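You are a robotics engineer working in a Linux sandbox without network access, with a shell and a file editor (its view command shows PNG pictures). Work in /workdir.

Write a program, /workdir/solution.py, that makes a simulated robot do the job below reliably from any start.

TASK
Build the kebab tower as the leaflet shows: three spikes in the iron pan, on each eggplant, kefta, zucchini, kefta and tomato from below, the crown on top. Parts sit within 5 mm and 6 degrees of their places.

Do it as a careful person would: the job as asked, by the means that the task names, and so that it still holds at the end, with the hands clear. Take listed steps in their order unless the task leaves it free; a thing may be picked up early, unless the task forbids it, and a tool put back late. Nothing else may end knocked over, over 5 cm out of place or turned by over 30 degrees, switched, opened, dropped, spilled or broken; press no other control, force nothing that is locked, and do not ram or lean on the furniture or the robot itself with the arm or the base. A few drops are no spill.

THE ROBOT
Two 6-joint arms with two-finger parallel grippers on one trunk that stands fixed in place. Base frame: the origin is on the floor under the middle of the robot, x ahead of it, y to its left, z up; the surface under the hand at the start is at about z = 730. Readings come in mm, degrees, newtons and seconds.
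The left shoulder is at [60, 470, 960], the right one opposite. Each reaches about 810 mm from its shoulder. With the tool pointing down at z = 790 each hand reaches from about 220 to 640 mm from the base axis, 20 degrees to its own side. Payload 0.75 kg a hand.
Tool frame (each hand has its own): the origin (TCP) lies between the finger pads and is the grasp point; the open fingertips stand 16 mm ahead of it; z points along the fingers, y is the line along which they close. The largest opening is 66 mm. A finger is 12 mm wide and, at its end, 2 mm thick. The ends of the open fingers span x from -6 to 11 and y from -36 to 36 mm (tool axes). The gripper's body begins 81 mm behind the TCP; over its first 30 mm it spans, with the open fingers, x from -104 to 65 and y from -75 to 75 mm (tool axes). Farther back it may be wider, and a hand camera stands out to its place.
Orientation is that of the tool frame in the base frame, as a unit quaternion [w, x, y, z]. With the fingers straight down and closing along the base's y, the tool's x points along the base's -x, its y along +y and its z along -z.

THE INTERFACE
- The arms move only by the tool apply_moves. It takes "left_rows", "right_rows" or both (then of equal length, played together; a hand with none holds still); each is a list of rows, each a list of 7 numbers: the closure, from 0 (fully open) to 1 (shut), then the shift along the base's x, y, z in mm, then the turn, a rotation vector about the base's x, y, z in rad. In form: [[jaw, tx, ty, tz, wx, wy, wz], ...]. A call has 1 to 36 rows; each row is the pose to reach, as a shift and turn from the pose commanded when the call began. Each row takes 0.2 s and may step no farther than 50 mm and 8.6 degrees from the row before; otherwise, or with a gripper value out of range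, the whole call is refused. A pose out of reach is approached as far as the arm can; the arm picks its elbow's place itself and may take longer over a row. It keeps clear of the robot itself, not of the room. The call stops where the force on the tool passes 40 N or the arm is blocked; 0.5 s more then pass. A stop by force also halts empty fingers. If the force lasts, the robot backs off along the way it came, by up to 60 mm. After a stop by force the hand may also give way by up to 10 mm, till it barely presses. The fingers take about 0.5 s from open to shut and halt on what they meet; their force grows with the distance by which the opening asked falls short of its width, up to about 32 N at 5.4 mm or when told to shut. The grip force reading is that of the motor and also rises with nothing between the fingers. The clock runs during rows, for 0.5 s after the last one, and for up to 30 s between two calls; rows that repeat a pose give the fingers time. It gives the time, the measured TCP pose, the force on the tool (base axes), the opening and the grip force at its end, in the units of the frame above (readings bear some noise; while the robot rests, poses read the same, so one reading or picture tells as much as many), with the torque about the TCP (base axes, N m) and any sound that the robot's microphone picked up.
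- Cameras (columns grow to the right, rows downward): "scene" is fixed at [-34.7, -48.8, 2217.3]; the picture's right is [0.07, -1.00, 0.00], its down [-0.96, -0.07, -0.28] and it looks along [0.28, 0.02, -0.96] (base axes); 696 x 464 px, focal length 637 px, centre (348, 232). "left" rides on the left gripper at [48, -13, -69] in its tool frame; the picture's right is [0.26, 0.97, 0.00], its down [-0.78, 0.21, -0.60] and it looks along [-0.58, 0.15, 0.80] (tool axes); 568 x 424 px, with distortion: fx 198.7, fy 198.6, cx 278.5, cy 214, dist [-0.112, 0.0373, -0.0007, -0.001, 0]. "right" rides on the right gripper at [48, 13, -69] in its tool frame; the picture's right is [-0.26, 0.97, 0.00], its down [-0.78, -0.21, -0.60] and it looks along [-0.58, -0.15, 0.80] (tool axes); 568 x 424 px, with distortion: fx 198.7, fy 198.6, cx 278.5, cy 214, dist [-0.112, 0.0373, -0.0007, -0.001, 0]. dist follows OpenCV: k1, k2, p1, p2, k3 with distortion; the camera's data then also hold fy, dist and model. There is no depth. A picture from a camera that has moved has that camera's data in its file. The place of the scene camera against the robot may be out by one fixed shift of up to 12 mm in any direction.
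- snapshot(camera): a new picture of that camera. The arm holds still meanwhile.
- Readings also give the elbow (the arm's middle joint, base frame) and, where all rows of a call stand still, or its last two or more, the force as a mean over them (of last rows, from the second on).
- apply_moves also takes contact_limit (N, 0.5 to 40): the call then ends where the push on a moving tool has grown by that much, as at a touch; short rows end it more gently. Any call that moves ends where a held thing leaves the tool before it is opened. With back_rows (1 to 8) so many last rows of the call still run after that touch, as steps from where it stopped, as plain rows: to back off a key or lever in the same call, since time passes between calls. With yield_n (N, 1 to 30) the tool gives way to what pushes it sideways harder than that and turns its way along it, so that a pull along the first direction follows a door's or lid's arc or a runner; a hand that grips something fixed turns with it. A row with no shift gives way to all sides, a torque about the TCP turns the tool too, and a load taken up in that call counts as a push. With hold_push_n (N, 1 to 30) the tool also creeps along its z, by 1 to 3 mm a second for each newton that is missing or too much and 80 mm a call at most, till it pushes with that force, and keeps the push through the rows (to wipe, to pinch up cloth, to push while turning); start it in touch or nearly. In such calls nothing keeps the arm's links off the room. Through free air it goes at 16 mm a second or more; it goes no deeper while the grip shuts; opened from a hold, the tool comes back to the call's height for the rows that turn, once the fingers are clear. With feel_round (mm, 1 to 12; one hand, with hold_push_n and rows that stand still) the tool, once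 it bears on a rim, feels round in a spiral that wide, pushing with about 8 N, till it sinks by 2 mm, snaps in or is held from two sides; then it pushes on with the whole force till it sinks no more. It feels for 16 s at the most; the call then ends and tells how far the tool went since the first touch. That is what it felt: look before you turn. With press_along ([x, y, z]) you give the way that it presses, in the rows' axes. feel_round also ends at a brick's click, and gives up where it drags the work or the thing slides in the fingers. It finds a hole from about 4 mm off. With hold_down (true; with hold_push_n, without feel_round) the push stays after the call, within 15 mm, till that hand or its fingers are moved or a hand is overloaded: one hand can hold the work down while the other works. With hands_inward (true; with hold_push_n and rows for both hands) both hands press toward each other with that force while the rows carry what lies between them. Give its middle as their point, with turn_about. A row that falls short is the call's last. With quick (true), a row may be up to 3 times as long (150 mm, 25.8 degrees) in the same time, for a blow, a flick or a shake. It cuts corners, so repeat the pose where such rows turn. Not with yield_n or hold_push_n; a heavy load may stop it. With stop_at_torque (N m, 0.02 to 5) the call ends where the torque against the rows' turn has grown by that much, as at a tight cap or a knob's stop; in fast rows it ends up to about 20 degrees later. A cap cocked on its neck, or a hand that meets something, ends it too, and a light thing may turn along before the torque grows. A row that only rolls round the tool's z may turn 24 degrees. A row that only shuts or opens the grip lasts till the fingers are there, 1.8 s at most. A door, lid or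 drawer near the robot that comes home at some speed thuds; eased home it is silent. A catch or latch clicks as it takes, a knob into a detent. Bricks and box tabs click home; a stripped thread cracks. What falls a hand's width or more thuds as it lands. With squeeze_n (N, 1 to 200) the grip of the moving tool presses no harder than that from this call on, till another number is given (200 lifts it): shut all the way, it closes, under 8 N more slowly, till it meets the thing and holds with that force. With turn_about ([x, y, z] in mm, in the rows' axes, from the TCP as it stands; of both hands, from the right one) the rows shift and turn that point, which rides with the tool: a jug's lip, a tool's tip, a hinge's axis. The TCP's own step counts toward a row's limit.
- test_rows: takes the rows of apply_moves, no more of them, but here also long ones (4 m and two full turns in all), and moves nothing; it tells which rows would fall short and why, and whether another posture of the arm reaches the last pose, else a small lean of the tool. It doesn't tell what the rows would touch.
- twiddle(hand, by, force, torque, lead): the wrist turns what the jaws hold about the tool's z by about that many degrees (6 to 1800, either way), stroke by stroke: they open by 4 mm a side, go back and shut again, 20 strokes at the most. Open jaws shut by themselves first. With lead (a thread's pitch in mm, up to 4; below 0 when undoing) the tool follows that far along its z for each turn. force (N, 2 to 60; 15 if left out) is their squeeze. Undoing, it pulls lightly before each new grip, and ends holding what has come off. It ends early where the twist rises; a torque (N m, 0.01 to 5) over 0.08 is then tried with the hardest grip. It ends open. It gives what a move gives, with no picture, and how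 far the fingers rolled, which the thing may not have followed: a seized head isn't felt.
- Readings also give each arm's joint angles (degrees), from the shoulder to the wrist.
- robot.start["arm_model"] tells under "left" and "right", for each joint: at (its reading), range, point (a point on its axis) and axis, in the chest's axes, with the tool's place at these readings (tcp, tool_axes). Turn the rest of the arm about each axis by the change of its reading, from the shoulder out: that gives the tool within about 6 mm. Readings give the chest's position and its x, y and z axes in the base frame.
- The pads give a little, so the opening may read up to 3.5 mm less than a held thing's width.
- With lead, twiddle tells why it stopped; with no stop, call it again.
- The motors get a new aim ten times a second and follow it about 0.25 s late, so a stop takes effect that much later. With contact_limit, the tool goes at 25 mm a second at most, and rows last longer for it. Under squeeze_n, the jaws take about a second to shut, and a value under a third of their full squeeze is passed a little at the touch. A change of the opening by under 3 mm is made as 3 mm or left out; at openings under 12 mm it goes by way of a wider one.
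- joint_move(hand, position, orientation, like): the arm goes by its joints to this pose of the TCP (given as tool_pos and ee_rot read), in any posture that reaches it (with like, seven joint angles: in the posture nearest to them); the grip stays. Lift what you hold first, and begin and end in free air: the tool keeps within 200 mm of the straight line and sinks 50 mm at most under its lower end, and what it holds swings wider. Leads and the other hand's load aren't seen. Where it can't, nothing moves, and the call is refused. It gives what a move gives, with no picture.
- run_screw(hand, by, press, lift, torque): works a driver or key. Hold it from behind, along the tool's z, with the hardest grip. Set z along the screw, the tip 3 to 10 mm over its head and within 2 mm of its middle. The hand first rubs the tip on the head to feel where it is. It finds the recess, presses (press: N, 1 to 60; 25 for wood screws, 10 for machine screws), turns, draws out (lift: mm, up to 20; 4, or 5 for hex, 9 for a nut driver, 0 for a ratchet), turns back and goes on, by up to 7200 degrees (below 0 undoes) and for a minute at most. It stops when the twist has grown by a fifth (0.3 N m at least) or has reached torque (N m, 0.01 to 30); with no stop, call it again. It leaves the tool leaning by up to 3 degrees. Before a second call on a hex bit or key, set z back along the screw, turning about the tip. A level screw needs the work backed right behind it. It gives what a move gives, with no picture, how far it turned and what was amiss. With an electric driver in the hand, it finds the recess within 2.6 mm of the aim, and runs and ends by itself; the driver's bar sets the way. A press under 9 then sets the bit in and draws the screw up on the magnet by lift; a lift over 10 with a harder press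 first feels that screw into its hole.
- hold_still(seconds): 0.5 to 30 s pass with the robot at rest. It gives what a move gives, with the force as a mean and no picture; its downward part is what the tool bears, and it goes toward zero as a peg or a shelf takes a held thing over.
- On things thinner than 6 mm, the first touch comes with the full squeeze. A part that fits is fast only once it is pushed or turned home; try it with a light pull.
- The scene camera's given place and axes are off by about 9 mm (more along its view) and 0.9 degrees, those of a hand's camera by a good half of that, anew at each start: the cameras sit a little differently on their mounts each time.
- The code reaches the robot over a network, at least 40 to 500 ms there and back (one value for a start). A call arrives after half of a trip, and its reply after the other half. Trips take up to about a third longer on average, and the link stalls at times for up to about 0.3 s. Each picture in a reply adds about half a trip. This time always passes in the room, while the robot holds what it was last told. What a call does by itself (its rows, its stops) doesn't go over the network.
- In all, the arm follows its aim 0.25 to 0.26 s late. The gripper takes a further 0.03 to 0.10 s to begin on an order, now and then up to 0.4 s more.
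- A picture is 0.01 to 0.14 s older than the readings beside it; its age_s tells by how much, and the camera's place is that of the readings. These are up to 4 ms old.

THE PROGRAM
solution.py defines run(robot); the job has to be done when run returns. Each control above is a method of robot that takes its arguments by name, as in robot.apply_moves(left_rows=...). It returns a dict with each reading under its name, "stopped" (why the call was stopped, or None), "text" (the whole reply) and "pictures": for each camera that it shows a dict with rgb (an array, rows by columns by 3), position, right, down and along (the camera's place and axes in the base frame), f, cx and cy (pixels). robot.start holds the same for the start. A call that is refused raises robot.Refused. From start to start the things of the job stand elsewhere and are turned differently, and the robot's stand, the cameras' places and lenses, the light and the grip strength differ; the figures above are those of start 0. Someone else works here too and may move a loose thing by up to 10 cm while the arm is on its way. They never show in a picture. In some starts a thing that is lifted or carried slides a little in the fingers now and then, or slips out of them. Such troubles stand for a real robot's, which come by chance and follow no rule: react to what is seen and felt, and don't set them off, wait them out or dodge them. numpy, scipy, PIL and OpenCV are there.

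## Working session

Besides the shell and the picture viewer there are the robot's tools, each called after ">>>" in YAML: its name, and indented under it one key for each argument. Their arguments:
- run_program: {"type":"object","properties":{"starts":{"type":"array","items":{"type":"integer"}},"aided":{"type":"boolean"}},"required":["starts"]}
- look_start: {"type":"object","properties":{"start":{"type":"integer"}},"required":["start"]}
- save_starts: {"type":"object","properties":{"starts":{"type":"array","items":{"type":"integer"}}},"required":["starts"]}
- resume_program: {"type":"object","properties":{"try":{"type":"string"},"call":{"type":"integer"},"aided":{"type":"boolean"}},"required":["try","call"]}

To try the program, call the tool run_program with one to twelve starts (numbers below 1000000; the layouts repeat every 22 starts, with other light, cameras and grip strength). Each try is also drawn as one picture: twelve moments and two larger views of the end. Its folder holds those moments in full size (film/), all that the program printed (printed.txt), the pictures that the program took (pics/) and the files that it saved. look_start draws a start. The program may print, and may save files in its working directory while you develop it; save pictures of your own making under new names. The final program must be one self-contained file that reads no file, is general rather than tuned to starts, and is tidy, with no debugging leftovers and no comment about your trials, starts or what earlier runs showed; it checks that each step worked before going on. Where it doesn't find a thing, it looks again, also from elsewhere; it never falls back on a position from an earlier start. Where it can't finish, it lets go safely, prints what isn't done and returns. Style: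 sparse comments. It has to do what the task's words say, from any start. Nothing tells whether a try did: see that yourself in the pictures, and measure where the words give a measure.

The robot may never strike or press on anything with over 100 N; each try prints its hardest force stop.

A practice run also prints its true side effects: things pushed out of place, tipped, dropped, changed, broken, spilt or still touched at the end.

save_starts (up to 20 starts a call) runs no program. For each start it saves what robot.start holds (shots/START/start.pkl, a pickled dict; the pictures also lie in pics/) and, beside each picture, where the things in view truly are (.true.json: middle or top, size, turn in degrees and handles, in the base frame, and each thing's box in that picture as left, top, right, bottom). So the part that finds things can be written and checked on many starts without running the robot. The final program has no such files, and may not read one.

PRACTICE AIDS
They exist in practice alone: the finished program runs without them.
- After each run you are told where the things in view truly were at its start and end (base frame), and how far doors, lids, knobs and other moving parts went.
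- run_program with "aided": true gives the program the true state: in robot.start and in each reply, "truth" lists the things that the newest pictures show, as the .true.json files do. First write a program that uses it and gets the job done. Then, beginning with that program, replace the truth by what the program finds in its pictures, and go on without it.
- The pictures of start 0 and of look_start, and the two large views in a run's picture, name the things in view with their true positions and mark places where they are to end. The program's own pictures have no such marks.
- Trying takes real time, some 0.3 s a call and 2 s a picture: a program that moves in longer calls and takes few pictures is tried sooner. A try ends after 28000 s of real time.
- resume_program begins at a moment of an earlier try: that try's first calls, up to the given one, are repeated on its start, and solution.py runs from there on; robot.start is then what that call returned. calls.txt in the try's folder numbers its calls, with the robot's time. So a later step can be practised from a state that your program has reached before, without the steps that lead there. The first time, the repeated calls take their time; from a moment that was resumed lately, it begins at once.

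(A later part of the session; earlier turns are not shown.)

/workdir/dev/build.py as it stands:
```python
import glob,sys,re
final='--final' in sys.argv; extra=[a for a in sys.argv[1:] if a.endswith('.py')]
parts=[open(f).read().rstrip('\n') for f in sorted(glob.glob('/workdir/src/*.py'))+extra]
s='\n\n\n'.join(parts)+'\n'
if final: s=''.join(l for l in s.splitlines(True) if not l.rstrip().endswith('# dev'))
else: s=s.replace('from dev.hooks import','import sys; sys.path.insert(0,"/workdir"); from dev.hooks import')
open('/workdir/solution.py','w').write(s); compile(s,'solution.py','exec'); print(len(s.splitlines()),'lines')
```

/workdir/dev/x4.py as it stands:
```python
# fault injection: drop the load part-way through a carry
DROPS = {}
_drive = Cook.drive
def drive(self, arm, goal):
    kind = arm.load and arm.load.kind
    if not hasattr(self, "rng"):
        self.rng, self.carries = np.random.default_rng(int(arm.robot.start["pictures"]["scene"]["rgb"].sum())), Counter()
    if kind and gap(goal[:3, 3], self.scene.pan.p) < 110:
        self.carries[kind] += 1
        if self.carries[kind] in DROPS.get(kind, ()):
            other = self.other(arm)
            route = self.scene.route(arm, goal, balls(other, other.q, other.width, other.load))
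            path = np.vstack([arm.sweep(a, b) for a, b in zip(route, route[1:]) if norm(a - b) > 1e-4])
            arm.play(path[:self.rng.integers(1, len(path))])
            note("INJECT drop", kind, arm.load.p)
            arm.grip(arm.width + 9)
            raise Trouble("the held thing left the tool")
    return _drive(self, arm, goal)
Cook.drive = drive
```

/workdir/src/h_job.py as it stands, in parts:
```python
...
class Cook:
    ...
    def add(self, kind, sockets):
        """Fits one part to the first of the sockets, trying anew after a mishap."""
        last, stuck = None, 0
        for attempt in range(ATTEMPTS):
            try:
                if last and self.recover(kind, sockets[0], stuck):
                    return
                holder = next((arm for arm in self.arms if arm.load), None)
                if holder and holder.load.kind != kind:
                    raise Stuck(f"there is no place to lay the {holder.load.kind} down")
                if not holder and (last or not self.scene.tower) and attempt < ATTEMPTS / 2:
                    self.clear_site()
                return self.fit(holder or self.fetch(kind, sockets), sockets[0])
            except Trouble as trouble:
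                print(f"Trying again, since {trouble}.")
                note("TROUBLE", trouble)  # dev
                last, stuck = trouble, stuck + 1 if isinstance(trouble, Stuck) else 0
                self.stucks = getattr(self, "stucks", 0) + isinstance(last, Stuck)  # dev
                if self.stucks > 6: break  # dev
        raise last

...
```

>>> run_program:
  starts: [1,2,3,4,5,6]

```text
start 1: the program ran to its end; ended at 1381 s after 557 calls; force stops 0; side effects: none; picture: runs/018_start1/film.png
truly, at the start (base frame, mm): iron drip pan middle [479.0, 25.0, 745.0], turned -89.0 degrees; steel spike middle [543.0, -139.0, 820.0], turned -99.0 degrees; steel spike middle [535.0, -193.0, 820.0], turned -99.0 degrees; steel spike middle [527.0, -248.0, 820.0], turned -99.0 degrees; eggplant round middle [273.0, 401.0, 741.0], turned -132.0 degrees; eggplant round middle [366.0, 238.0, 749.0], turned 97.0 degrees; eggplant round middle [536.0, 263.0, 749.0], turned 41.0 degrees; kefta patty middle [429.0, -313.0, 750.0], turned -3.0 degrees; kefta patty middle [364.0, -460.0, 742.0], turned -84.0 degrees; kefta patty middle [711.0, -238.0, 742.0], turned 138.0 degrees; zucchini round middle [682.0, 311.0, 740.0], turned -46.0 degrees; zucchini round middle [270.0, 238.0, 740.0], turned -172.0 degrees; zucchini round middle [323.0, 87.0, 740.0], turned 173.0 degrees; kefta patty middle [293.0, 2.0, 742.0], turned 11.0 degrees; kefta patty middle [322.0, -67.0, 742.0], turned -77.0 degrees; kefta patty middle [465.0, -440.0, 742.0], turned -145.0 degrees
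truly, at the end (base frame, mm): iron drip pan middle [479.0, 25.0, 745.0], turned -89.0 degrees; steel spike middle [340.0, -225.0, 746.0], turned 5.0 degrees; steel spike middle [535.0, -193.0, 820.0], turned -99.0 degrees; steel spike middle [527.0, -248.0, 820.0], turned -99.0 degrees; eggplant round middle [273.0, 401.0, 741.0], turned -132.0 degrees; eggplant round middle [366.0, 238.0, 749.0], turned 97.0 degrees; eggplant round middle [536.0, 263.0, 749.0], turned 41.0 degrees; kefta patty middle [429.0, -313.0, 750.0], turned -3.0 degrees; kefta patty middle [364.0, -460.0, 742.0], turned -84.0 degrees; kefta patty middle [711.0, -238.0, 742.0], turned 138.0 degrees; zucchini round middle [682.0, 311.0, 740.0], turned -46.0 degrees; zucchini round middle [270.0, 238.0, 740.0], turned -172.0 degrees; zucchini round middle [323.0, 87.0, 740.0], turned 173.0 degrees; kefta patty middle [293.0, 2.0, 742.0], turned 11.0 degrees; kefta patty middle [322.0, -67.0, 742.0], turned -77.0 degrees; kefta patty middle [465.0, -440.0, 742.0], turned -145.0 degrees
Trying again, since the held thing left the tool.
Trying again, since the spike is not to be made out in the hand.
Trying again, since the spike is not to be made out in the hand.
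Trying again, since no hand can bring the spike to its place.
Trying again, since no hand can bring the spike to its place.
Trying again, since no hand can bring the spike to its place.
Trying again, since no hand can bring the spike to its place.
Trying again, since the held thing left the tool.
Trying again, since no hand can bring the spike to its place.
Not done: no hand can bring the spike to its place. Still to be fitted: 3 spike, 1 crown, 3 eggplant, 3 zucchini, 6 kefta, 3 tomato

start 2: the program ran to its end; ended at 1129 s after 483 calls; force stops 0; side effects: none; picture: runs/018_start2/film.png
truly, at the start (base frame, mm): iron drip pan middle [480.0, 10.0, 745.0], turned -90.0 degrees; steel spike middle [567.0, -148.0, 820.0], turned -98.0 degrees; steel spike middle [560.0, -202.0, 820.0], turned -98.0 degrees; eggplant round middle [420.0, 223.0, 749.0], turned -175.0 degrees; eggplant round middle [326.0, 174.0, 741.0], turned 4.0 degrees; eggplant round middle [330.0, -21.0, 741.0], turned 43.0 degrees; kefta patty middle [327.0, 71.0, 742.0], turned 97.0 degrees; kefta patty middle [297.0, -273.0, 748.0], turned 151.0 degrees; kefta patty middle [396.0, -384.0, 746.0], turned -4.0 degrees; zucchini round middle [635.0, 98.0, 740.0], turned -109.0 degrees; zucchini round middle [497.0, 269.0, 748.0], turned 28.0 degrees; zucchini round middle [473.0, 440.0, 740.0], turned 77.0 degrees; kefta patty middle [267.0, -184.0, 742.0], turned 81.0 degrees; kefta patty middle [481.0, -370.0, 747.0], turned -95.0 degrees; kefta patty middle [484.0, -271.0, 747.0], turned 155.0 degrees; small tomato middle [287.0, 429.0, 745.0], turned 158.0 degrees
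truly, at the end (base frame, mm): iron drip pan middle [480.0, 10.0, 745.0], turned -90.0 degrees; steel spike middle [613.0, -128.0, 738.0], turned 48.0 degrees; steel spike middle [560.0, -202.0, 820.0], turned -97.0 degrees; steel spike middle [552.0, -257.0, 820.0], turned -97.0 degrees; eggplant round middle [420.0, 223.0, 749.0], turned -175.0 degrees; eggplant round middle [326.0, 174.0, 741.0], turned 4.0 degrees; eggplant round middle [330.0, -21.0, 741.0], turned 43.0 degrees; kefta patty middle [327.0, 71.0, 742.0], turned 97.0 degrees; kefta patty middle [297.0, -273.0, 748.0], turned 151.0 degrees; kefta patty middle [396.0, -384.0, 746.0], turned -4.0 degrees; zucchini round middle [635.0, 98.0, 740.0], turned -109.0 degrees; zucchini round middle [497.0, 269.0, 748.0], turned 28.0 degrees; zucchini round middle [473.0, 440.0, 740.0], turned 77.0 degrees; kefta patty middle [267.0, -184.0, 742.0], turned 81.0 degrees; kefta patty middle [481.0, -370.0, 747.0], turned -95.0 degrees; kefta patty middle [484.0, -271.0, 747.0], turned 155.0 degrees
Trying again, since the held thing left the tool.
Trying again, since no hand can bring the spike to its place.
Trying again, since no hand can bring the spike to its place.
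Trying again, since no hand can bring the spike to its place.
Trying again, since no hand can bring the spike to its place.
Trying again, since no hand can bring the spike to its place.
Trying again, since no hand can bring the spike to its place.
Trying again, since no hand can bring the spike to its place.
Not done: no hand can bring the spike to its place. Still to be fitted: 3 spike, 1 crown, 3 eggplant, 3 zucchini, 6 kefta, 3 tomato

start 3: the program ran to its end; ended at 1167 s after 483 calls; force stops 0; side effects: none; picture: runs/018_start3/film.png
truly, at the start (base frame, mm): iron drip pan middle [553.0, 5.0, 745.0], turned -94.0 degrees; steel spike middle [587.0, -142.0, 820.0], turned -79.0 degrees; steel spike middle [598.0, -196.0, 820.0], turned -79.0 degrees; steel spike middle [608.0, -250.0, 820.0], turned -79.0 degrees; eggplant round middle [358.0, 58.0, 741.0], turned 112.0 degrees; eggplant round middle [506.0, 318.0, 749.0], turned 161.0 degrees; eggplant round middle [317.0, 312.0, 741.0], turned 75.0 degrees; kefta patty middle [340.0, -28.0, 742.0], turned 96.0 degrees; kefta patty middle [416.0, -452.0, 742.0], turned 141.0 degrees; kefta patty middle [347.0, -257.0, 748.0], turned -52.0 degrees; zucchini round middle [666.0, 147.0, 740.0], turned -180.0 degrees; zucchini round middle [614.0, 434.0, 740.0], turned -17.0 degrees; zucchini round middle [459.0, 151.0, 748.0], turned -57.0 degrees; kefta patty middle [479.0, -324.0, 750.0], turned -4.0 degrees; kefta patty middle [347.0, -103.0, 742.0], turned -144.0 degrees; kefta patty middle [544.0, -418.0, 742.0], turned 121.0 degrees
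truly, at the end (base frame, mm): iron drip pan middle [553.0, 5.0, 745.0], turned -94.0 degrees; steel spike middle [587.0, -142.0, 820.0], turned -79.0 degrees; steel spike middle [720.0, -79.0, 738.0], turned -102.0 degrees; steel spike middle [608.0, -250.0, 820.0], turned -79.0 degrees; eggplant round middle [358.0, 58.0, 741.0], turned 112.0 degrees; eggplant round middle [506.0, 318.0, 749.0], turned 161.0 degrees; eggplant round middle [317.0, 312.0, 741.0], turned 75.0 degrees; kefta patty middle [340.0, -28.0, 742.0], turned 96.0 degrees; kefta patty middle [416.0, -452.0, 742.0], turned 141.0 degrees; kefta patty middle [347.0, -257.0, 748.0], turned -52.0 degrees; zucchini round middle [666.0, 147.0, 740.0], turned -180.0 degrees; zucchini round middle [614.0, 434.0, 740.0], turned -17.0 degrees; zucchini round middle [459.0, 151.0, 748.0], turned -57.0 degrees; kefta patty middle [479.0, -324.0, 750.0], turned -4.0 degrees; kefta patty middle [347.0, -103.0, 742.0], turned -144.0 degrees; kefta patty middle [544.0, -418.0, 742.0], turned 121.0 degrees
Trying again, since the held thing left the tool.
Trying again, since no hand can bring the spike to its place.
Trying again, since no hand can bring the spike to its place.
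Trying again, since no hand can bring the spike to its place.
Trying again, since no hand can bring the spike to its place.
Trying again, since no hand can bring the spike to its place.
Trying again, since no hand can bring the spike to its place.
Trying again, since no hand can bring the spike to its place.
Not done: no hand can bring the spike to its place. Still to be fitted: 3 spike, 1 crown, 3 eggplant, 3 zucchini, 6 kefta, 3 tomato

start 4: the program ran to its end; ended at 1265 s after 483 calls; force stops 0; side effects: none; picture: runs/018_start4/film.png
truly, at the start (base frame, mm): iron drip pan middle [505.0, 15.0, 745.0], turned -98.0 degrees; steel spike middle [548.0, -148.0, 820.0], turned -90.0 degrees; steel spike middle [548.0, -203.0, 820.0], turned -90.0 degrees; steel spike middle [549.0, -258.0, 820.0], turned -90.0 degrees; eggplant round middle [397.0, 289.0, 749.0], turned 2.0 degrees; eggplant round middle [438.0, 190.0, 749.0], turned 33.0 degrees; eggplant round middle [292.0, 129.0, 744.0], turned 121.0 degrees; kefta patty middle [276.0, -300.0, 742.0], turned 61.0 degrees; kefta patty middle [664.0, -299.0, 742.0], turned 104.0 degrees; kefta patty middle [531.0, -358.0, 742.0], turned 84.0 degrees; zucchini round middle [443.0, 397.0, 745.0], turned 173.0 degrees; zucchini round middle [338.0, 431.0, 740.0], turned -56.0 degrees; zucchini round middle [276.0, 250.0, 740.0], turned 84.0 degrees; kefta patty middle [342.0, 44.0, 742.0], turned 130.0 degrees; kefta patty middle [326.0, -50.0, 742.0], turned -94.0 degrees; kefta patty middle [637.0, -186.0, 742.0], turned -11.0 degrees
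truly, at the end (base frame, mm): iron drip pan middle [505.0, 15.0, 745.0], turned -98.0 degrees; steel spike middle [547.0, -148.0, 820.0], turned -89.0 degrees; steel spike middle [600.0, 45.0, 756.0], turned 152.0 degrees; steel spike middle [548.0, -258.0, 820.0], turned -89.0 degrees; eggplant round middle [397.0, 289.0, 749.0], turned 2.0 degrees; eggplant round middle [438.0, 190.0, 749.0], turned 33.0 degrees; eggplant round middle [292.0, 129.0, 744.0], turned 121.0 degrees; kefta patty middle [276.0, -300.0, 742.0], turned 61.0 degrees; kefta patty middle [664.0, -299.0, 742.0], turned 104.0 degrees; kefta patty middle [531.0, -358.0, 742.0], turned 84.0 degrees; zucchini round middle [443.0, 397.0, 745.0], turned 173.0 degrees; zucchini round middle [338.0, 431.0, 740.0], turned -56.0 degrees; zucchini round middle [276.0, 250.0, 740.0], turned 84.0 degrees; kefta patty middle [342.0, 44.0, 742.0], turned 130.0 degrees; kefta patty middle [326.0, -50.0, 742.0], turned -94.0 degrees; kefta patty middle [637.0, -186.0, 742.0], turned -11.0 degrees
Trying again, since the held thing left the tool.
Trying again, since no hand can bring the spike to its place.
Trying again, since no hand can bring the spike to its place.
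Trying again, since no hand can bring the spike to its place.
Trying again, since no hand can bring the spike to its place.
Trying again, since no hand can bring the spike to its place.
Trying again, since no hand can bring the spike to its place.
Trying again, since no hand can bring the spike to its place.
Not done: no hand can bring the spike to its place. Still to be fitted: 3 spike, 1 crown, 3 eggplant, 3 zucchini, 6 kefta, 3 tomato

start 5: the program ran to its end; ended at 1725 s after 690 calls; force stops 0; side effects: none; picture: runs/018_start5/film.png
truly, at the start (base frame, mm): iron drip pan middle [539.0, -3.0, 745.0], turned -86.0 degrees; steel spike middle [486.0, -172.0, 820.0], turned -88.0 degrees; steel spike middle [488.0, -227.0, 820.0], turned -88.0 degrees; steel spike middle [491.0, -282.0, 820.0], turned -88.0 degrees; eggplant round middle [301.0, 281.0, 741.0], turned -29.0 degrees; eggplant round middle [313.0, 74.0, 741.0], turned 109.0 degrees; eggplant round middle [603.0, 438.0, 741.0], turned -39.0 degrees; kefta patty middle [282.0, -138.0, 747.0], turned -38.0 degrees; kefta patty middle [282.0, -262.0, 750.0], turned -141.0 degrees; kefta patty middle [279.0, -335.0, 750.0], turned -152.0 degrees; zucchini round middle [390.0, 354.0, 748.0], turned 72.0 degrees; zucchini round middle [508.0, 333.0, 748.0], turned -41.0 degrees; zucchini round middle [269.0, -13.0, 740.0], turned 83.0 degrees; kefta patty middle [337.0, -30.0, 742.0], turned 171.0 degrees; kefta patty middle [384.0, -319.0, 750.0], turned -74.0 degrees; kefta patty middle [645.0, -316.0, 742.0], turned 159.0 degrees
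truly, at the end (base frame, mm): iron drip pan middle [539.0, -3.0, 745.0], turned -86.0 degrees; steel spike middle [598.0, -68.0, 755.0], turned 96.0 degrees; steel spike middle [511.0, 38.0, 826.0], turned 0.0 degrees; steel spike middle [589.0, 0.0, 826.0], turned -147.0 degrees; eggplant round middle [301.0, 281.0, 741.0], turned -29.0 degrees; eggplant round middle [313.0, 74.0, 741.0], turned 109.0 degrees; eggplant round middle [603.0, 438.0, 741.0], turned -39.0 degrees; kefta patty middle [282.0, -138.0, 747.0], turned -38.0 degrees; kefta patty middle [282.0, -262.0, 750.0], turned -141.0 degrees; kefta patty middle [279.0, -335.0, 750.0], turned -152.0 degrees; zucchini round middle [390.0, 354.0, 748.0], turned 72.0 degrees; zucchini round middle [508.0, 333.0, 748.0], turned -41.0 degrees; zucchini round middle [269.0, -13.0, 740.0], turned 83.0 degrees; kefta patty middle [337.0, -30.0, 742.0], turned 171.0 degrees; kefta patty middle [384.0, -319.0, 750.0], turned -74.0 degrees; kefta patty middle [645.0, -316.0, 742.0], turned 159.0 degrees
Trying again, since the held thing left the tool.
Trying again, since the held thing left the tool.
Trying again, since no spike is to be seen.
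Trying again, since no spike is to be seen.
Trying again, since no spike is to be seen.
Trying again, since no spike is to be seen.
Trying again, since the hand does not get down to the tomato.
Trying again, since no spike is to be seen.
Trying again, since no spike is to be seen.
Trying again, since no spike is to be seen.
Not done: no spike is to be seen. Still to be fitted: 1 spike, 1 crown, 3 eggplant, 3 zucchini, 6 kefta, 3 tomato

start 6: the program ran to its end; ended at 2516 s after 977 calls; force stops 0; side effects: none; picture: runs/018_start6/film.png
truly, at the start (base frame, mm): iron drip pan middle [480.0, -90.0, 745.0], turned -90.0 degrees; steel spike middle [538.0, -266.0, 820.0], turned -89.0 degrees; steel spike middle [539.0, -321.0, 820.0], turned -89.0 degrees; steel spike middle [540.0, -376.0, 820.0], turned -89.0 degrees; eggplant round middle [308.0, 292.0, 746.0], turned 147.0 degrees; eggplant round middle [484.0, 81.0, 749.0], turned -72.0 degrees; eggplant round middle [304.0, 56.0, 749.0], turned -1.0 degrees; kefta patty middle [369.0, -419.0, 750.0], turned 71.0 degrees; kefta patty middle [542.0, -560.0, 742.0], turned -70.0 degrees; kefta patty middle [287.0, -465.0, 745.0], turned -169.0 degrees; zucchini round middle [416.0, 226.0, 748.0], turned -178.0 degrees; zucchini round middle [643.0, 328.0, 740.0], turned -38.0 degrees; zucchini round middle [628.0, -84.0, 740.0], turned 23.0 degrees; kefta patty middle [612.0, -267.0, 742.0], turned 0.0 degrees; kefta patty middle [305.0, -183.0, 742.0], turned -40.0 degrees; kefta patty middle [530.0, -469.0, 742.0], turned 156.0 degrees
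truly, at the end (base frame, mm): iron drip pan middle [480.0, -90.0, 745.0], turned -90.0 degrees; steel spike middle [621.0, -165.0, 738.0], turned -57.0 degrees; steel spike middle [455.0, -47.0, 826.0], turned -58.0 degrees; steel spike middle [530.0, -90.0, 826.0], turned -78.0 degrees; eggplant round middle [308.0, 292.0, 746.0], turned 147.0 degrees; eggplant round middle [484.0, 81.0, 749.0], turned -72.0 degrees; eggplant round middle [304.0, 56.0, 749.0], turned -1.0 degrees; kefta patty middle [369.0, -419.0, 750.0], turned 71.0 degrees; kefta patty middle [542.0, -560.0, 742.0], turned -70.0 degrees; kefta patty middle [287.0, -465.0, 745.0], turned -169.0 degrees; zucchini round middle [416.0, 226.0, 748.0], turned -178.0 degrees; zucchini round middle [643.0, 328.0, 740.0], turned -38.0 degrees; zucchini round middle [380.0, 98.0, 748.0], turned 52.0 degrees; kefta patty middle [612.0, -267.0, 742.0], turned 0.0 degrees; kefta patty middle [305.0, -183.0, 742.0], turned -40.0 degrees; kefta patty middle [530.0, -469.0, 742.0], turned 156.0 degrees
Trying again, since the held thing left the tool.
Trying again, since the spike is not where it was.
Trying again, since the spike is not where it was.
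Trying again, since no hand can bring the spike to its place.
Trying again, since the held thing left the tool.
Trying again, since no spike is to be seen.
Trying again, since the spike is not where it was.
Trying again, since the spike is not where it was.
Trying again, since the spike is not where it was.
Trying again, since the spike is not where it was.
Trying again, since the spike is not where it was.
Trying again, since the spike is not where it was.
Trying again, since the spike is not where it was.
Trying again, since the spike is not where it was.
Trying again, since the spike is not where it was.
Not done: the spike is not where it was. Still to be fitted: 1 spike, 1 crown, 3 eggplant, 3 zucchini, 6 kefta, 3 tomato
```

```bash
cd /workdir; for s in 1 2 4 5 6; do echo "== $s"; grep -vE "found (kefta|tomato|egg|zuc|crown)|stages|calibration|errors|^ \[" runs/018_start$s/notes.txt | sed -n '/INJECT/,$p' | grep -v "measure\|  miss\|found spike" | cut -c1-190 | head -$([ $s = 1 -o $s = 6 ] && echo 48 || echo 9); done
```

```text
== 1
[c43 p17 34s] INJECT drop spike [524.01  -2.01 817.69]
[c44 p17 34s] TROUBLE the held thing left the tool
[c45 p17 34s] LOST spike [525.75  -0.33 818.86]
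[c79 p31 40s] found pan [478.14  23.07 729.72] 0.14
[c79 p31 40s]   PLACED spike False [-1.65  1.54 -7.45] 0.56 [0.22 0.22 0.12]
[c109 p45 57s] fallen [(array([454., -70., 756.]), np.float64(0.65)), (array([288., 518., 734.]), np.float64(0.37)), (array([ 523., -112.,  761.]), np.float64(0.32)), (array([642., -75., 746
[c109 p45 58s] FETCH spike 0 [532.52 -37.16 747.49] costs [46.14 43.99 42.59]
[c109 p45 59s] RELAY 1 [532.52 -37.16 747.49] [ 340.   -154.21  751.01] 51.59
[c109 p45 59s]   pick right heading 103.06 tilt 80.0 rise 0.0
[c111 p46 59s]   confirm spike [ 0.67  3.14 -0.21] lean 84.03 score 0.71
[c111 p46 59s]   confirm tomato [ 1.6   0.84 -0.55] lean 3.92 score 1.0
[c113 p47 60s]   confirm spike [ 0.54 -3.16 -0.22] lean 84.31 score 0.65
[c117 p47 60s]   gripped 5.1 of 5.3 miss [-0.19 -3.16 -0.82] 20.9
[c119 p48 60s]   in hand 0 [-123.12   -3.39   34.84] [-42.8   -3.39   7.51] lean 83.32 score 0.28 width 5.1
[c119 p48 60s] TROUBLE the spike is not to be made out in the hand
[c137 p55 62s] found pan [478.13  23.41 730.69] 0.31
[c137 p55 71s]   approach cost 23.21 height 0.0 heading 66.22 [ 38.68  56.47  79.78 138.    43.61  31.85]
[c142 p57 72s]   in hand 0 [-80.06   1.48  27.28] [ 0.26  1.48 -0.05] lean 0.99 score 0.38 width 5.1
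[c144 p57 72s] TROUBLE the spike is not to be made out in the hand
[c145 p57 73s]   approach cost 12.79 height 0.0 heading -120.66 [  23.28   35.61  108.7   -18.78   58.73 -138.83]
[c149 p58 73s]   in hand 0 [-80.32   0.    27.33] [-0.  0. -0.] lean 85.99 score 0.47 width 5.1
[c154 p59 73s]   confirm spike [ 1.24  1.74 -0.32] lean 85.72 score 0.88
[c187 p73 79s] found pan [478.34  23.25 729.91] 0.36
[c187 p73 79s]   PLACED spike False [-2.89 -0.76 -5.37] 0.78 [0.33 0.26 0.14]
[c217 p87 100s] fallen [(array([ 375., -400.,  733.]), np.float64(0.64)), (array([428., 526., 775.]), np.float64(0.34)), (array([ 560., -129.,  753.]), np.float64(0.29)), (array([ 623., -160
[c217 p87 101s] FETCH spike 0 [ 288.98 -399.89  734.59] costs [10002.36 10001.99 10001.93]
[c217 p87 103s] FETCH spike 0 [ 288.98 -399.89  734.59] costs [10002.36 10001.99 10001.93]
[c217 p87 105s] FETCH spike 0 [ 288.98 -399.89  734.59] costs [10002.36 10001.99 10001.93]
[c217 p87 106s] TROUBLE no hand can bring the spike to its place
[c249 p101 112s] found pan [477.87  23.04 730.05] 0.25
[c249 p101 112s]   PLACED spike False [ 0.49  2.38 -4.74] 0.56 [0.14 0.18 0.16]
[c279 p115 131s] fallen [(array([ 374., -400.,  733.]), np.float64(0.65)), (array([ 572., -174.,  752.]), np.float64(0.32)), (array([ 331., -424.,  734.]), np.float64(0.26)), (array([ 600., 
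[c279 p115 132s] FETCH spike 0 [ 287.99 -399.98  734.49] costs [10002.36 10002.   10001.93]
[c279 p115 133s] FETCH spike 0 [ 287.99 -399.98  734.49] costs [10002.36 10002.   10001.93]
[c279 p115 135s] FETCH spike 0 [ 287.99 -399.98  734.49] costs [10002.36 10002.   10001.93]
[c279 p115 136s] TROUBLE no hand can bring the spike to its place
[c311 p129 141s] found pan [478.17  23.16 730.03] 0.22
[c311 p129 141s]   PLACED spike False [-2.62 -2.24 -5.63] 1.26 [0.2  0.27 0.19]
[c341 p143 160s] fallen [(array([ 378., -400.,  732.]), np.float64(0.64)), (array([ 316., -423.,  734.]), np.float64(0.39)), (array([ 575., -170.,  752.]), np.float64(0.33)), (array([605., -
[c341 p143 161s] FETCH spike 0 [ 291.65 -400.47  733.84] costs [10002.38 10002.03 10001.95]
[c341 p143 163s] FETCH spike 0 [ 291.65 -400.47  733.84] costs [10002.38 10002.03 10001.95]
[c341 p143 165s] FETCH spike 0 [ 291.65 -400.47  733.84] costs [10002.38 10002.03 10001.95]
[c341 p143 167s] TROUBLE no hand can bring the spike to its place
[c373 p157 173s] found pan [478.25  22.99 730.3 ] 0.09
[c373 p157 173s]   PLACED spike False [-4.62  2.8  -2.87] 1.68 [0.33 0.14 0.12]
[c403 p171 191s] fallen [(array([ 378., -400.,  732.]), np.float64(0.71)), (array([611., -96., 762.]), np.float64(0.31)), (array([647., -76., 762.]), np.float64(0.31)), (array([248., 522., 7
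[c403 p171 191s] FETCH spike 0 [ 292.14 -400.66  733.97] costs [10002.38 10002.01 10001.94]
[c403 p171 193s] FETCH spike 0 [ 292.14 -400.66  733.97] costs [10002.38 10002.01 10001.94]
== 2
[c43 p17 34s] INJECT drop spike [541.37 -66.46 811.98]
[c44 p17 34s] TROUBLE the held thing left the tool
[c45 p17 34s] LOST spike [542.5  -65.15 812.75]
[c79 p31 40s] found pan [481.2   14.2  730.73] 0.48
[c79 p31 40s]   PLACED spike False [-3.24  3.31 -6.19] 0.46 [0.23 0.28 0.22]
[c109 p45 56s] fallen [(array([ 619., -123.,  738.]), np.float64(0.59)), (array([ 558., -125.,  769.]), np.float64(0.31)), (array([696., -79., 743.]), np.float64(0.3)), (array([ 628., -156.,
[c109 p45 57s] FETCH spike 0 [561.41 -58.42 740.06] costs [10002.6  10001.47 10001.39]
[c109 p45 58s] FETCH spike 0 [561.41 -58.42 740.06] costs [10002.6  10001.47 10001.39]
[c109 p45 60s] FETCH spike 0 [561.41 -58.42 740.06] costs [10002.6  10001.47 10001.39]
== 4
[c43 p17 34s] INJECT drop spike [556.74 -26.59 875.87]
[c44 p17 34s] SOUND ['heard: thud']
[c44 p17 34s] TROUBLE the held thing left the tool
[c45 p17 34s] LOST spike [556.74 -26.39 876.17]
[c79 p31 39s] found pan [506.06  15.2  730.06] 112.43
[c79 p31 39s]   PLACED spike False [-0.01  0.19  1.1 ] 0.94 [0.15 0.17 0.26]
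[c109 p45 55s] fallen [(array([603.,  46., 756.]), np.float64(0.62)), (array([ 581., -236.,  752.]), np.float64(0.36)), (array([590., -26., 744.]), np.float64(0.25)), (array([ 561., -205.,  
[c109 p45 56s] FETCH spike 2 [564.32 -30.38 744.15] costs [10003.7  10001.38 10001.59]
[c109 p45 57s] FETCH spike 2 [564.32 -30.38 744.15] costs [10003.7  10001.38 10001.59]
== 5
[c43 p17 37s] INJECT drop spike [507.43 -82.46 801.25]
[c44 p17 37s] TROUBLE the held thing left the tool
[c45 p17 37s] LOST spike [508.78 -80.31 801.76]
[c79 p31 43s] found pan [538.63  -3.44 730.45] 3.85
[c79 p31 43s]   PLACED spike False [-3.27  3.22 -5.94] 1.31 [0.28 0.22 0.14]
[c109 p45 65s] fallen [(array([622., -68., 760.]), np.float64(0.41)), (array([ 500., -137.,  757.]), np.float64(0.31)), (array([ 546., -121.,  744.]), np.float64(0.27)), (array([560., -47., 
[c109 p45 68s] FETCH spike 0 [ 490.9  -282.14  734.45] costs [13.68 13.31 10.16  9.64  6.2   6.01]
[c109 p45 68s]   pick right heading 102.01 tilt 45.0 rise 0.0
[c111 p46 68s]   confirm spike [-2.05  4.33  0.05] lean 0.31 score 0.58
== 6
[c59 p22 36s] INJECT drop spike [ 536.87 -212.95  820.2 ]
[c60 p22 36s] TROUBLE the held thing left the tool
[c61 p22 36s] LOST spike [ 536.61 -213.73  819.99]
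[c95 p36 41s] found pan [480.76 -86.68 729.75] 0.72
[c95 p36 41s]   PLACED spike False [-2.31 -1.26 -7.43] 0.28 [0.25 0.37 0.25]
[c125 p50 57s] fallen [(array([ 640., -104.,  735.]), np.float64(0.55)), (array([ 629., -155.,  736.]), np.float64(0.53)), (array([ 580., -282.,  752.]), np.float64(0.3)), (array([ 615., -12
[c125 p50 58s] FETCH spike 0 [677.55 -26.74 734.36] costs [31.67 31.74 31.99]
[c125 p50 58s]   pick right heading 47.59 tilt 55.0 rise 4.05
[c127 p51 58s]   confirm spike [ 6.91  6.67 -0.01] lean 89.75 score 0.29
[c127 p51 58s] TROUBLE the spike is not where it was
[c159 p65 63s] found pan [480.77 -87.01 729.96] 0.78
[c159 p65 63s]   PLACED spike False [-1.54 -0.61 -7.77] 0.82 [0.23 0.19 0.25]
[c189 p79 81s] fallen [(array([ 626., -158.,  735.]), np.float64(0.67)), (array([ 602., -133.,  749.]), np.float64(0.41)), (array([602., -82., 751.]), np.float64(0.39)), (array([ 572., -276.
[c189 p79 82s] FETCH spike 0 [ 553.33 -204.73  740.04] costs [10001.53 10001.33 10002.19]
[c189 p79 83s] RELAY 1 [ 553.33 -204.73  740.04] [294.21 160.   751.01] 98.61
[c189 p79 83s]   pick right heading 19.96 tilt 110.0 rise 7.75
[c192 p80 84s]   confirm spike [137.18  87.61  -8.42] lean 87.03 score 0.41
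[c192 p80 84s] TROUBLE the spike is not where it was
[c224 p94 90s] found pan [480.72 -86.99 730.56] 0.09
[c224 p94 90s]   PLACED spike False [-1.76 -0.18 -8.42] 0.59 [0.27 0.2  0.24]
[c254 p108 111s] fallen [(array([ 629., -155.,  735.]), np.float64(0.55)), (array([ 634., -117.,  735.]), np.float64(0.38)), (array([607., -87., 753.]), np.float64(0.3)), (array([ 572., -275
[c254 p108 112s] FETCH spike 0 [ 556.72 -201.76  734.77] costs [10001.6  10001.41 10002.45]
[c254 p108 113s] FETCH spike 0 [ 556.72 -201.76  734.77] costs [10001.6  10001.41 10002.45]
[c254 p108 114s] FETCH spike 0 [ 556.72 -201.76  734.77] costs [10001.6  10001.41 10002.45]
[c254 p108 115s] TROUBLE no hand can bring the spike to its place
[c286 p122 121s] found pan [481.   -86.66 730.  ] 0.62
[c286 p122 121s]   PLACED spike False [-2.9  -0.49 -7.42] 0.5 [0.31 0.27 0.16]
[c316 p136 137s] fallen [(array([ 609., -168.,  738.]), np.float64(0.45)), (array([ 607., -121.,  754.]), np.float64(0.44)), (array([637., -79., 749.]), np.float64(0.32)), (array([594., -90.
[c316 p136 138s] FETCH spike 0 [ 543.4  -370.75  733.78] costs [4.83 4.98 4.2  4.78 4.26 4.88]
[c316 p136 138s]   pick right heading 30.03 tilt 25.0 rise 0.0
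[c318 p137 139s]   confirm spike [-0.53 -0.09  0.08] lean 0.2 score 0.96
[c318 p137 139s]   confirm kefta [-0.52  0.42  0.46] lean 0.84 score 0.97
[c318 p137 139s]   confirm spike [-0.29  0.   -0.04] lean 0.12 score 0.92
[c320 p138 139s]   confirm spike [ 0.32 -0.04 -0.43] lean 0.39 score 0.94
[c322 p138 139s]   gripped 4.9 of 5.3 miss [0.37 0.56 0.32] 30.0
[c324 p139 139s]   in hand 0 [38.85  0.5  85.12] [0.24 0.5  0.44] lean 1.14 score 0.83 width 4.9
[c324 p139 139s]   approach cost 1.5 height 0.0 heading 41.06 [38.68 43.03 71.32  0.39 41.96 -4.84]
[c328 p141 140s]   in hand 0 [38.78  0.28 85.09] [-0.07 -0.22 -0.03] lean 0.28 score 0.84 width 4.9
[c331 p143 141s]   in hand 0 [38.58 -0.04 84.73] [-0.13 -0.03 -0.23] lean 0.06 score 0.87 width 4.9
[c334 p145 141s]   in hand 0 [38.47 -0.08 84.23] [-0.12 -0.   -0.43] lean 0.19 score 0.85 width 4.9
[c337 p147 141s]   in hand 0 [38.47 -0.08 83.8 ] [-0.13  0.01 -0.43] lean 0.32 score 0.85 width 4.9
[c338 p147 142s]   lowered 11.96 short 1.46
[c342 p149 142s]   PLACED spike True [-0.25  0.24 -0.43] 0.32 [0.84 0.71]
[c342 p149 142s] FETCH spike 1 [ 541.41 -315.86  734.01] costs [3.44 3.47]
[c342 p149 142s]   pick right heading 17.9 tilt 25.0 rise 0.0
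[c344 p150 143s]   confirm spike [-0.11 -0.17 -0.22] lean 0.23 score 0.93
[c344 p150 143s]   confirm kefta [-0.42  0.02  0.41] lean 1.26 score 1.0
[c346 p151 143s]   confirm spike [-0.22 -0.19 -0.57] lean 0.36 score 0.85
```

```bash
cd /workdir; cat dev/slides.py; python3 dev/slides.py 013 014 015 017 018 2>&1 | cut -c1-220; grep -l "left the tool\|has left the hand" runs/*/printed.txt
```

```text
# in-hand shifts: stage (1 = after lift, 2 = after carry, 3.. = at the seat)
import sys,re,glob,numpy as np
for pre in sys.argv[1:]:
  for f in sorted(glob.glob(f'/workdir/runs/{pre}*/notes.txt')):
    out=[]; kind=None; n=0; k=0
    for l in open(f):
        if 'FETCH' in l: kind=l.split('FETCH ')[1].split()[0]; n+=1
        if 'RELAY' in l: kind='relay'
        if 'gripped' in l: k=0
        if '  in hand' in l and 'score' in l:
            k+=1; m=re.findall(r'\[([^\]]*)\]',l); d=np.array(m[2].split(),float); sc=float(l.split('score ')[1].split()[0]); lean=float(l.split('lean ')[1].split()[0])
            if np.linalg.norm(d)>(2 if k==1 else 1.5) or sc<0.62: out.append(f'{kind[:3]}#{n}.{k} {m[0].split()[1]} {d.round(1)} L{lean:.0f} s{sc}')
    print(f.split('/')[-2],'; '.join(out))
013_start0 
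013_start6 
013_start7 spi#1.3 p21 [ 0.5 -0.   2. ] L0 s0.89; spi#2.3 p32 [0.5 0.  1.5] L0 s0.88; spi#3.2 p41 [0.5 0.  2. ] L0 s0.84
014_start10 
014_start11 spi#3.1 p37 [-1.6 -0.7  0.9] L2 s0.49; kef#8.1 p92 [-2.  -0.2  1. ] L15 s0.81
014_start12 kef#8.1 p82 [-5.  -0.4  2.7] L20 s0.93
014_start13 spi#1.2 p19 [ 1.5 -1.7 -5.8] L8 s0.37; spi#1.3 p28 [ 2.2 -3.  -1.3] L5 s0.44; spi#1.4 p37 [ 1.9 -1.7  0.1] L1 s0.56; spi#1.5 p46 [-0.   0.   0.1] L1 s0.55
014_start14 spi#2.1 p28 [ 0.5  0.  -2. ] L0 s0.89; kef#7.2 p75 [ 2.2 -0.2  4. ] L4 s0.75
014_start15 egg#4.1 p52 [-1.5 -0.4  1.5] L1 s0.86
014_start8 spi#1.1 p17 [0.5 0.  2. ] L0 s0.85
014_start9 spi#1.2 p19 [12.8  0.4 13.5] L2 s0.69; spi#1.3 p21 [ 1.5 -0.   0.5] L0 s0.88; spi#2.3 p34 [ 4.9  0.  -1. ] L1 s0.8; tom#16.1 p160 [-0.7  0.2  2. ] L1 s0.96
015_start10 spi#3.1 p39 [ 0.5  0.  -2. ] L0 s0.89; spi#3.2 p41 [-1.  -0.4  3.6] L2 s0.8
015_start11 spi#2.2 p32 [1.8 0.  0.8] L1 s0.88; kef#8.1 p94 [-2.6 -0.1  1.4] L18 s0.89
015_start13 spi#1.3 p21 [-1.1 -0.1  4.3] L2 s0.83; spi#1.4 p23 [-0.8 -0.4  3.3] L1 s0.82; spi#4.1 p72 [ 0.5 -0.  -2. ] L1 s0.8
015_start15 spi#1.2 p19 [-1.9 -0.6  4.9] L2 s0.76; egg#5.2 p63 [ 0.9  0.  -1.4] L2 s0.89; egg#6.2 p72 [-1.2 -0.   3.4] L1 s0.9; kef#9.3 p103 [-0.8 -0.2  1.3] L1 s0.71; tom#18.1 p184 [-1.2  0.6  2.8] L4 s0.94; tom#18.2 p1
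015_start16 rel#0.2 p37 [1.9 0.2 0.9] L1 s0.81; spi#2.1 p52 [-0.2 -0.9  2.9] L0 s0.82
015_start17 spi#3.1 p41 [ 0.5 -0.  -2. ] L1 s0.89; zuc#11.1 p157 [-1.4  0.3  1.7] L21 s0.95; kef#15.2 p195 [ 4.6 -0.1  8.4] L2 s0.74; tom#17.2 p215 [ 1.4 -0.2 -1.3] L1 s0.94
015_start18 zuc#10.2 p108 [1.8 0.  3.5] L1 s0.8
015_start19 spi#2.1 p47 [-0.2 -0.4  2.9] L0 s0.83; spi#3.2 p60 [-2.3 -0.7  5.6] L2 s0.76; kef#9.1 p118 [-0.6 -0.3  2. ] L1 s0.89
017_start13 spi#1.2 p19 [ 1.4 -0.7  1.5] L1 s0.74; spi#2.1 p28 [1.3 0.  1.6] L0 s0.8; spi#3.1 p53 [ 2.7 -0.1  5.4] L1 s0.83; egg#4.1 p64 [-1.2  0.3  1.8] L0 s0.84; kef#7.2 p97 [1.8 0.1 2. ] L1 s0.9; tom#19.2 p253 [ 0.8 -
017_start16 kef#13.2 p135 [ 0.4 -0.4  2.4] L1 s0.76; cro#19.2 p189 [ 0.9 -0.1  2.8] L1 s0.79
017_start19 rel#0.2 p18 [ 1.9 -0.   2.6] L2 s0.87; spi#3.2 p46 [0.1 0.7 0.2] L0 s0.61; kef#7.2 p84 [ 0.9 -0.6  2.5] L3 s0.82; tom#16.1 p163 [-0.4  0.4  2.3] L3 s0.81; tom#17.1 p174 [3.3 0.6 4.8] L3 s0.94
017_start22 spi#1.1 p17 [0.5 3.  0.8] L2 s0.6; spi#1.5 p25 [-1.1  0.  -1.4] L0 s0.85; spi#2.1 p30 [0.8 2.3 1.5] L1 s0.67; spi#2.2 p32 [-0.7  1.3 -1.4] L1 s0.58; spi#2.3 p34 [0.1 0.6 0.2] L0 s0.51; spi#2.4 p36 [-0.2 -0.  
017_start23 spi#1.5 p53 [-1.   0.7 -1.6] L0 s0.86; kef#14.2 p212 [ 2.6 -0.3  4.1] L1 s0.78; kef#14.4 p216 [-0.6  0.   1.5] L2 s0.76; kef#15.2 p223 [-1.2 -1.3  3.2] L4 s0.66; tom#17.3 p245 [-0.7  0.2  1.3] L2 s0.83; tom#1
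017_start24 egg#4.1 p50 [-0.   0.4  2.3] L2 s0.77; egg#4.2 p52 [ 0.1 -0.4 -2.4] L2 s0.85; kef#8.1 p93 [-0.7 -0.5  1.8] L22 s0.79; kef#8.2 p95 [ 0.8  1.  -1.9] L2 s0.78; kef#15.1 p156 [-1.5 -0.   1.8] L22 s0.88
017_start25 egg#6.1 p76 [-0.6 -0.2  1.9] L0 s0.91
017_start26 spi#2.2 p32 [1.7 0.  2.5] L1 s0.78; spi#2.4 p36 [ 1.3 -0.   1.6] L0 s0.77; egg#6.2 p74 [ 1.  -0.3  1.7] L1 s0.83
018_start1 rel#2.1 p48 [-42.8  -3.4   7.5] L83 s0.28; rel#2.2 p57 [ 0.3  1.5 -0. ] L1 s0.38; rel#2.3 p58 [-0.  0. -0.] L86 s0.47; rel#15.1 p202 [-1.3 -2.1 -0. ] L90 s0.53; rel#15.2 p203 [ 0.5  2.1 -0. ] L86 s0.68
018_start2 
018_start3 
018_start4 
018_start5 
018_start6 spi#8.2 p161 [27.5 -0.8 60. ] L1 s0.83
runs/016_start1/printed.txt
runs/016_start2/printed.txt
runs/016_start3/printed.txt
runs/016_start4/printed.txt
runs/018_start1/printed.txt
runs/018_start2/printed.txt
runs/018_start3/printed.txt
runs/018_start4/printed.txt
runs/018_start5/printed.txt
runs/018_start6/printed.txt
```

```bash
cd /workdir; grep -vE "found (kefta|tomato|egg|zuc|crown)|stages" runs/018_start6/notes.txt | awk '/p15[0-9] |p16[0-9] /' | cut -c1-190; cd dev; python3 see.py 018_start6 p159,p160,p161,p162,p163,p164 0 1 3
```

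```text
[c344 p150 143s]   confirm spike [-0.11 -0.17 -0.22] lean 0.23 score 0.93
[c344 p150 143s]   confirm kefta [-0.42  0.02  0.41] lean 1.26 score 1.0
[c346 p151 143s]   confirm spike [-0.22 -0.19 -0.57] lean 0.36 score 0.85
[c349 p151 143s]   gripped 4.5 of 5.3 miss [1.15 0.01 0.87] 30.3
[c351 p152 143s]   in hand 0 [37.99  0.56 85.72] [ 0.05  0.56 -0.01] lean 0.71 score 0.85 width 4.5
[c351 p152 143s]   approach cost 0.92 height 0.0 heading 47.02 [46.91 38.14 80.5  -1.06 38.01 -1.76]
[c352 p152 144s] INJECT drop spike [457.92 -46.42 825.41]
[c353 p152 144s] TROUBLE the held thing left the tool
[c371 p159 153s]   approach cost 0.92 height 0.0 heading 47.02 [46.91 38.14 80.5  -1.06 38.01 -1.76]
[c375 p161 154s]   in hand 0 [ 65.51  -0.23 145.71] [27.52 -0.79 59.99] lean 0.82 score 0.83 width 4.9
[c375 p161 154s]   measure side shift [-1.79 -2.15  1.29] base moved [-1.24 -0.79  0.82] lean 0.93 0.41 scores [0.86 0.7  0.75 0.78]
[c375 p161 154s]   miss [ 3.44 -1.13 18.81] above 27.0 force [-6.7, -6.1, -1.2]
[c378 p163 154s]   in hand 0 [ 65.44  -0.16 145.76] [-0.    0.01  0.01] lean 0.2 score 0.84 width 4.9
[c378 p163 154s]   measure side shift [-1.12 -1.52  1.12] base moved [0.97 1.38 0.35] lean 0.09 0.43 scores [0.84 0.63 0.78 0.73]
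[c378 p163 154s]   miss [ 0.54 -1.12 28.02] above 27.0 force [1.2, 1.0, 2.5]
[c381 p165 154s]   in hand 0 [ 65.63  -0.09 146.27] [0.18 0.   0.46] lean 0.08 score 0.88 width 4.9
[c381 p165 154s]   measure side shift [-1.03 -1.5   1.17] base moved [-0.7  -0.34 -0.1 ] lean 0.05 0.44 scores [0.91 0.71 0.8  0.73]
[c381 p165 154s]   miss [ 0.52  0.59 11.31] above 27.0 force [1.3, 0.7, 2.3]
[c382 p165 154s]   lowered 11.31 short 1.19
[c386 p167 154s]   PLACED spike True [ 1.04  0.56 -2.4 ] 0.44 [0.9  0.82]
[c386 p167 154s] TROUBLE no spike is to be seen
```

View /workdir/v/a.png

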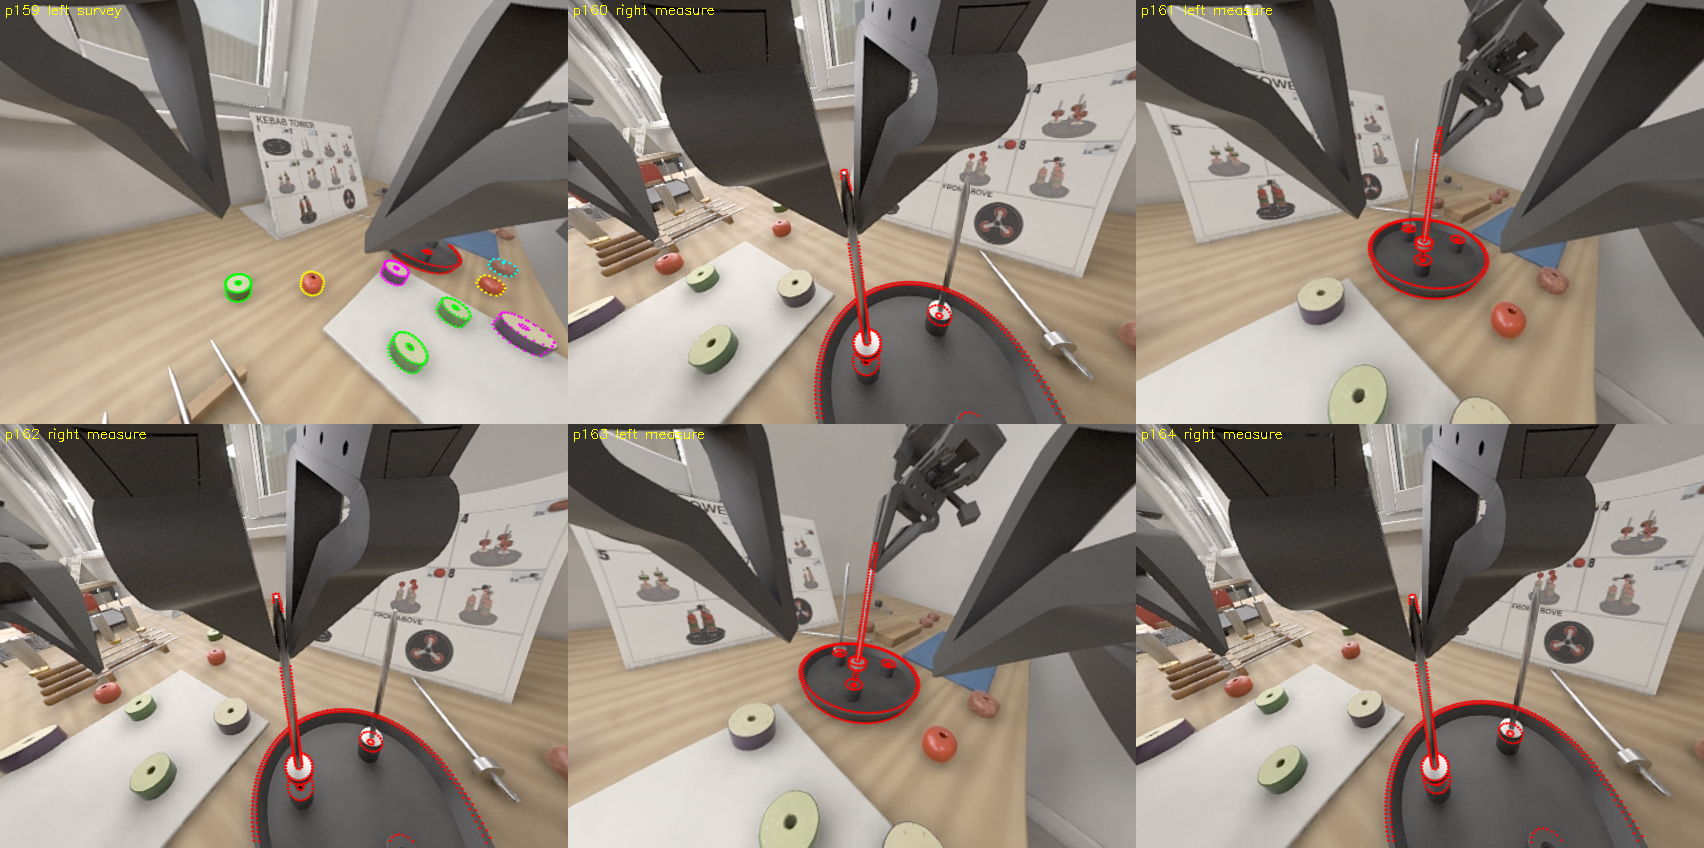

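```bash
cd /workdir; echo 'DROPS.update(eggplant=(2,), kefta=(2, 6), zucchini=(1,), tomato=(2,), crown=(1,))' > dev/x6.py; sed -i 's/if self.stucks > 6: break/if self.stucks > 9: break/' src/h_job.py; python3 dev/build.py dev/x4.py dev/x6.py
```

```text
1688 lines
```

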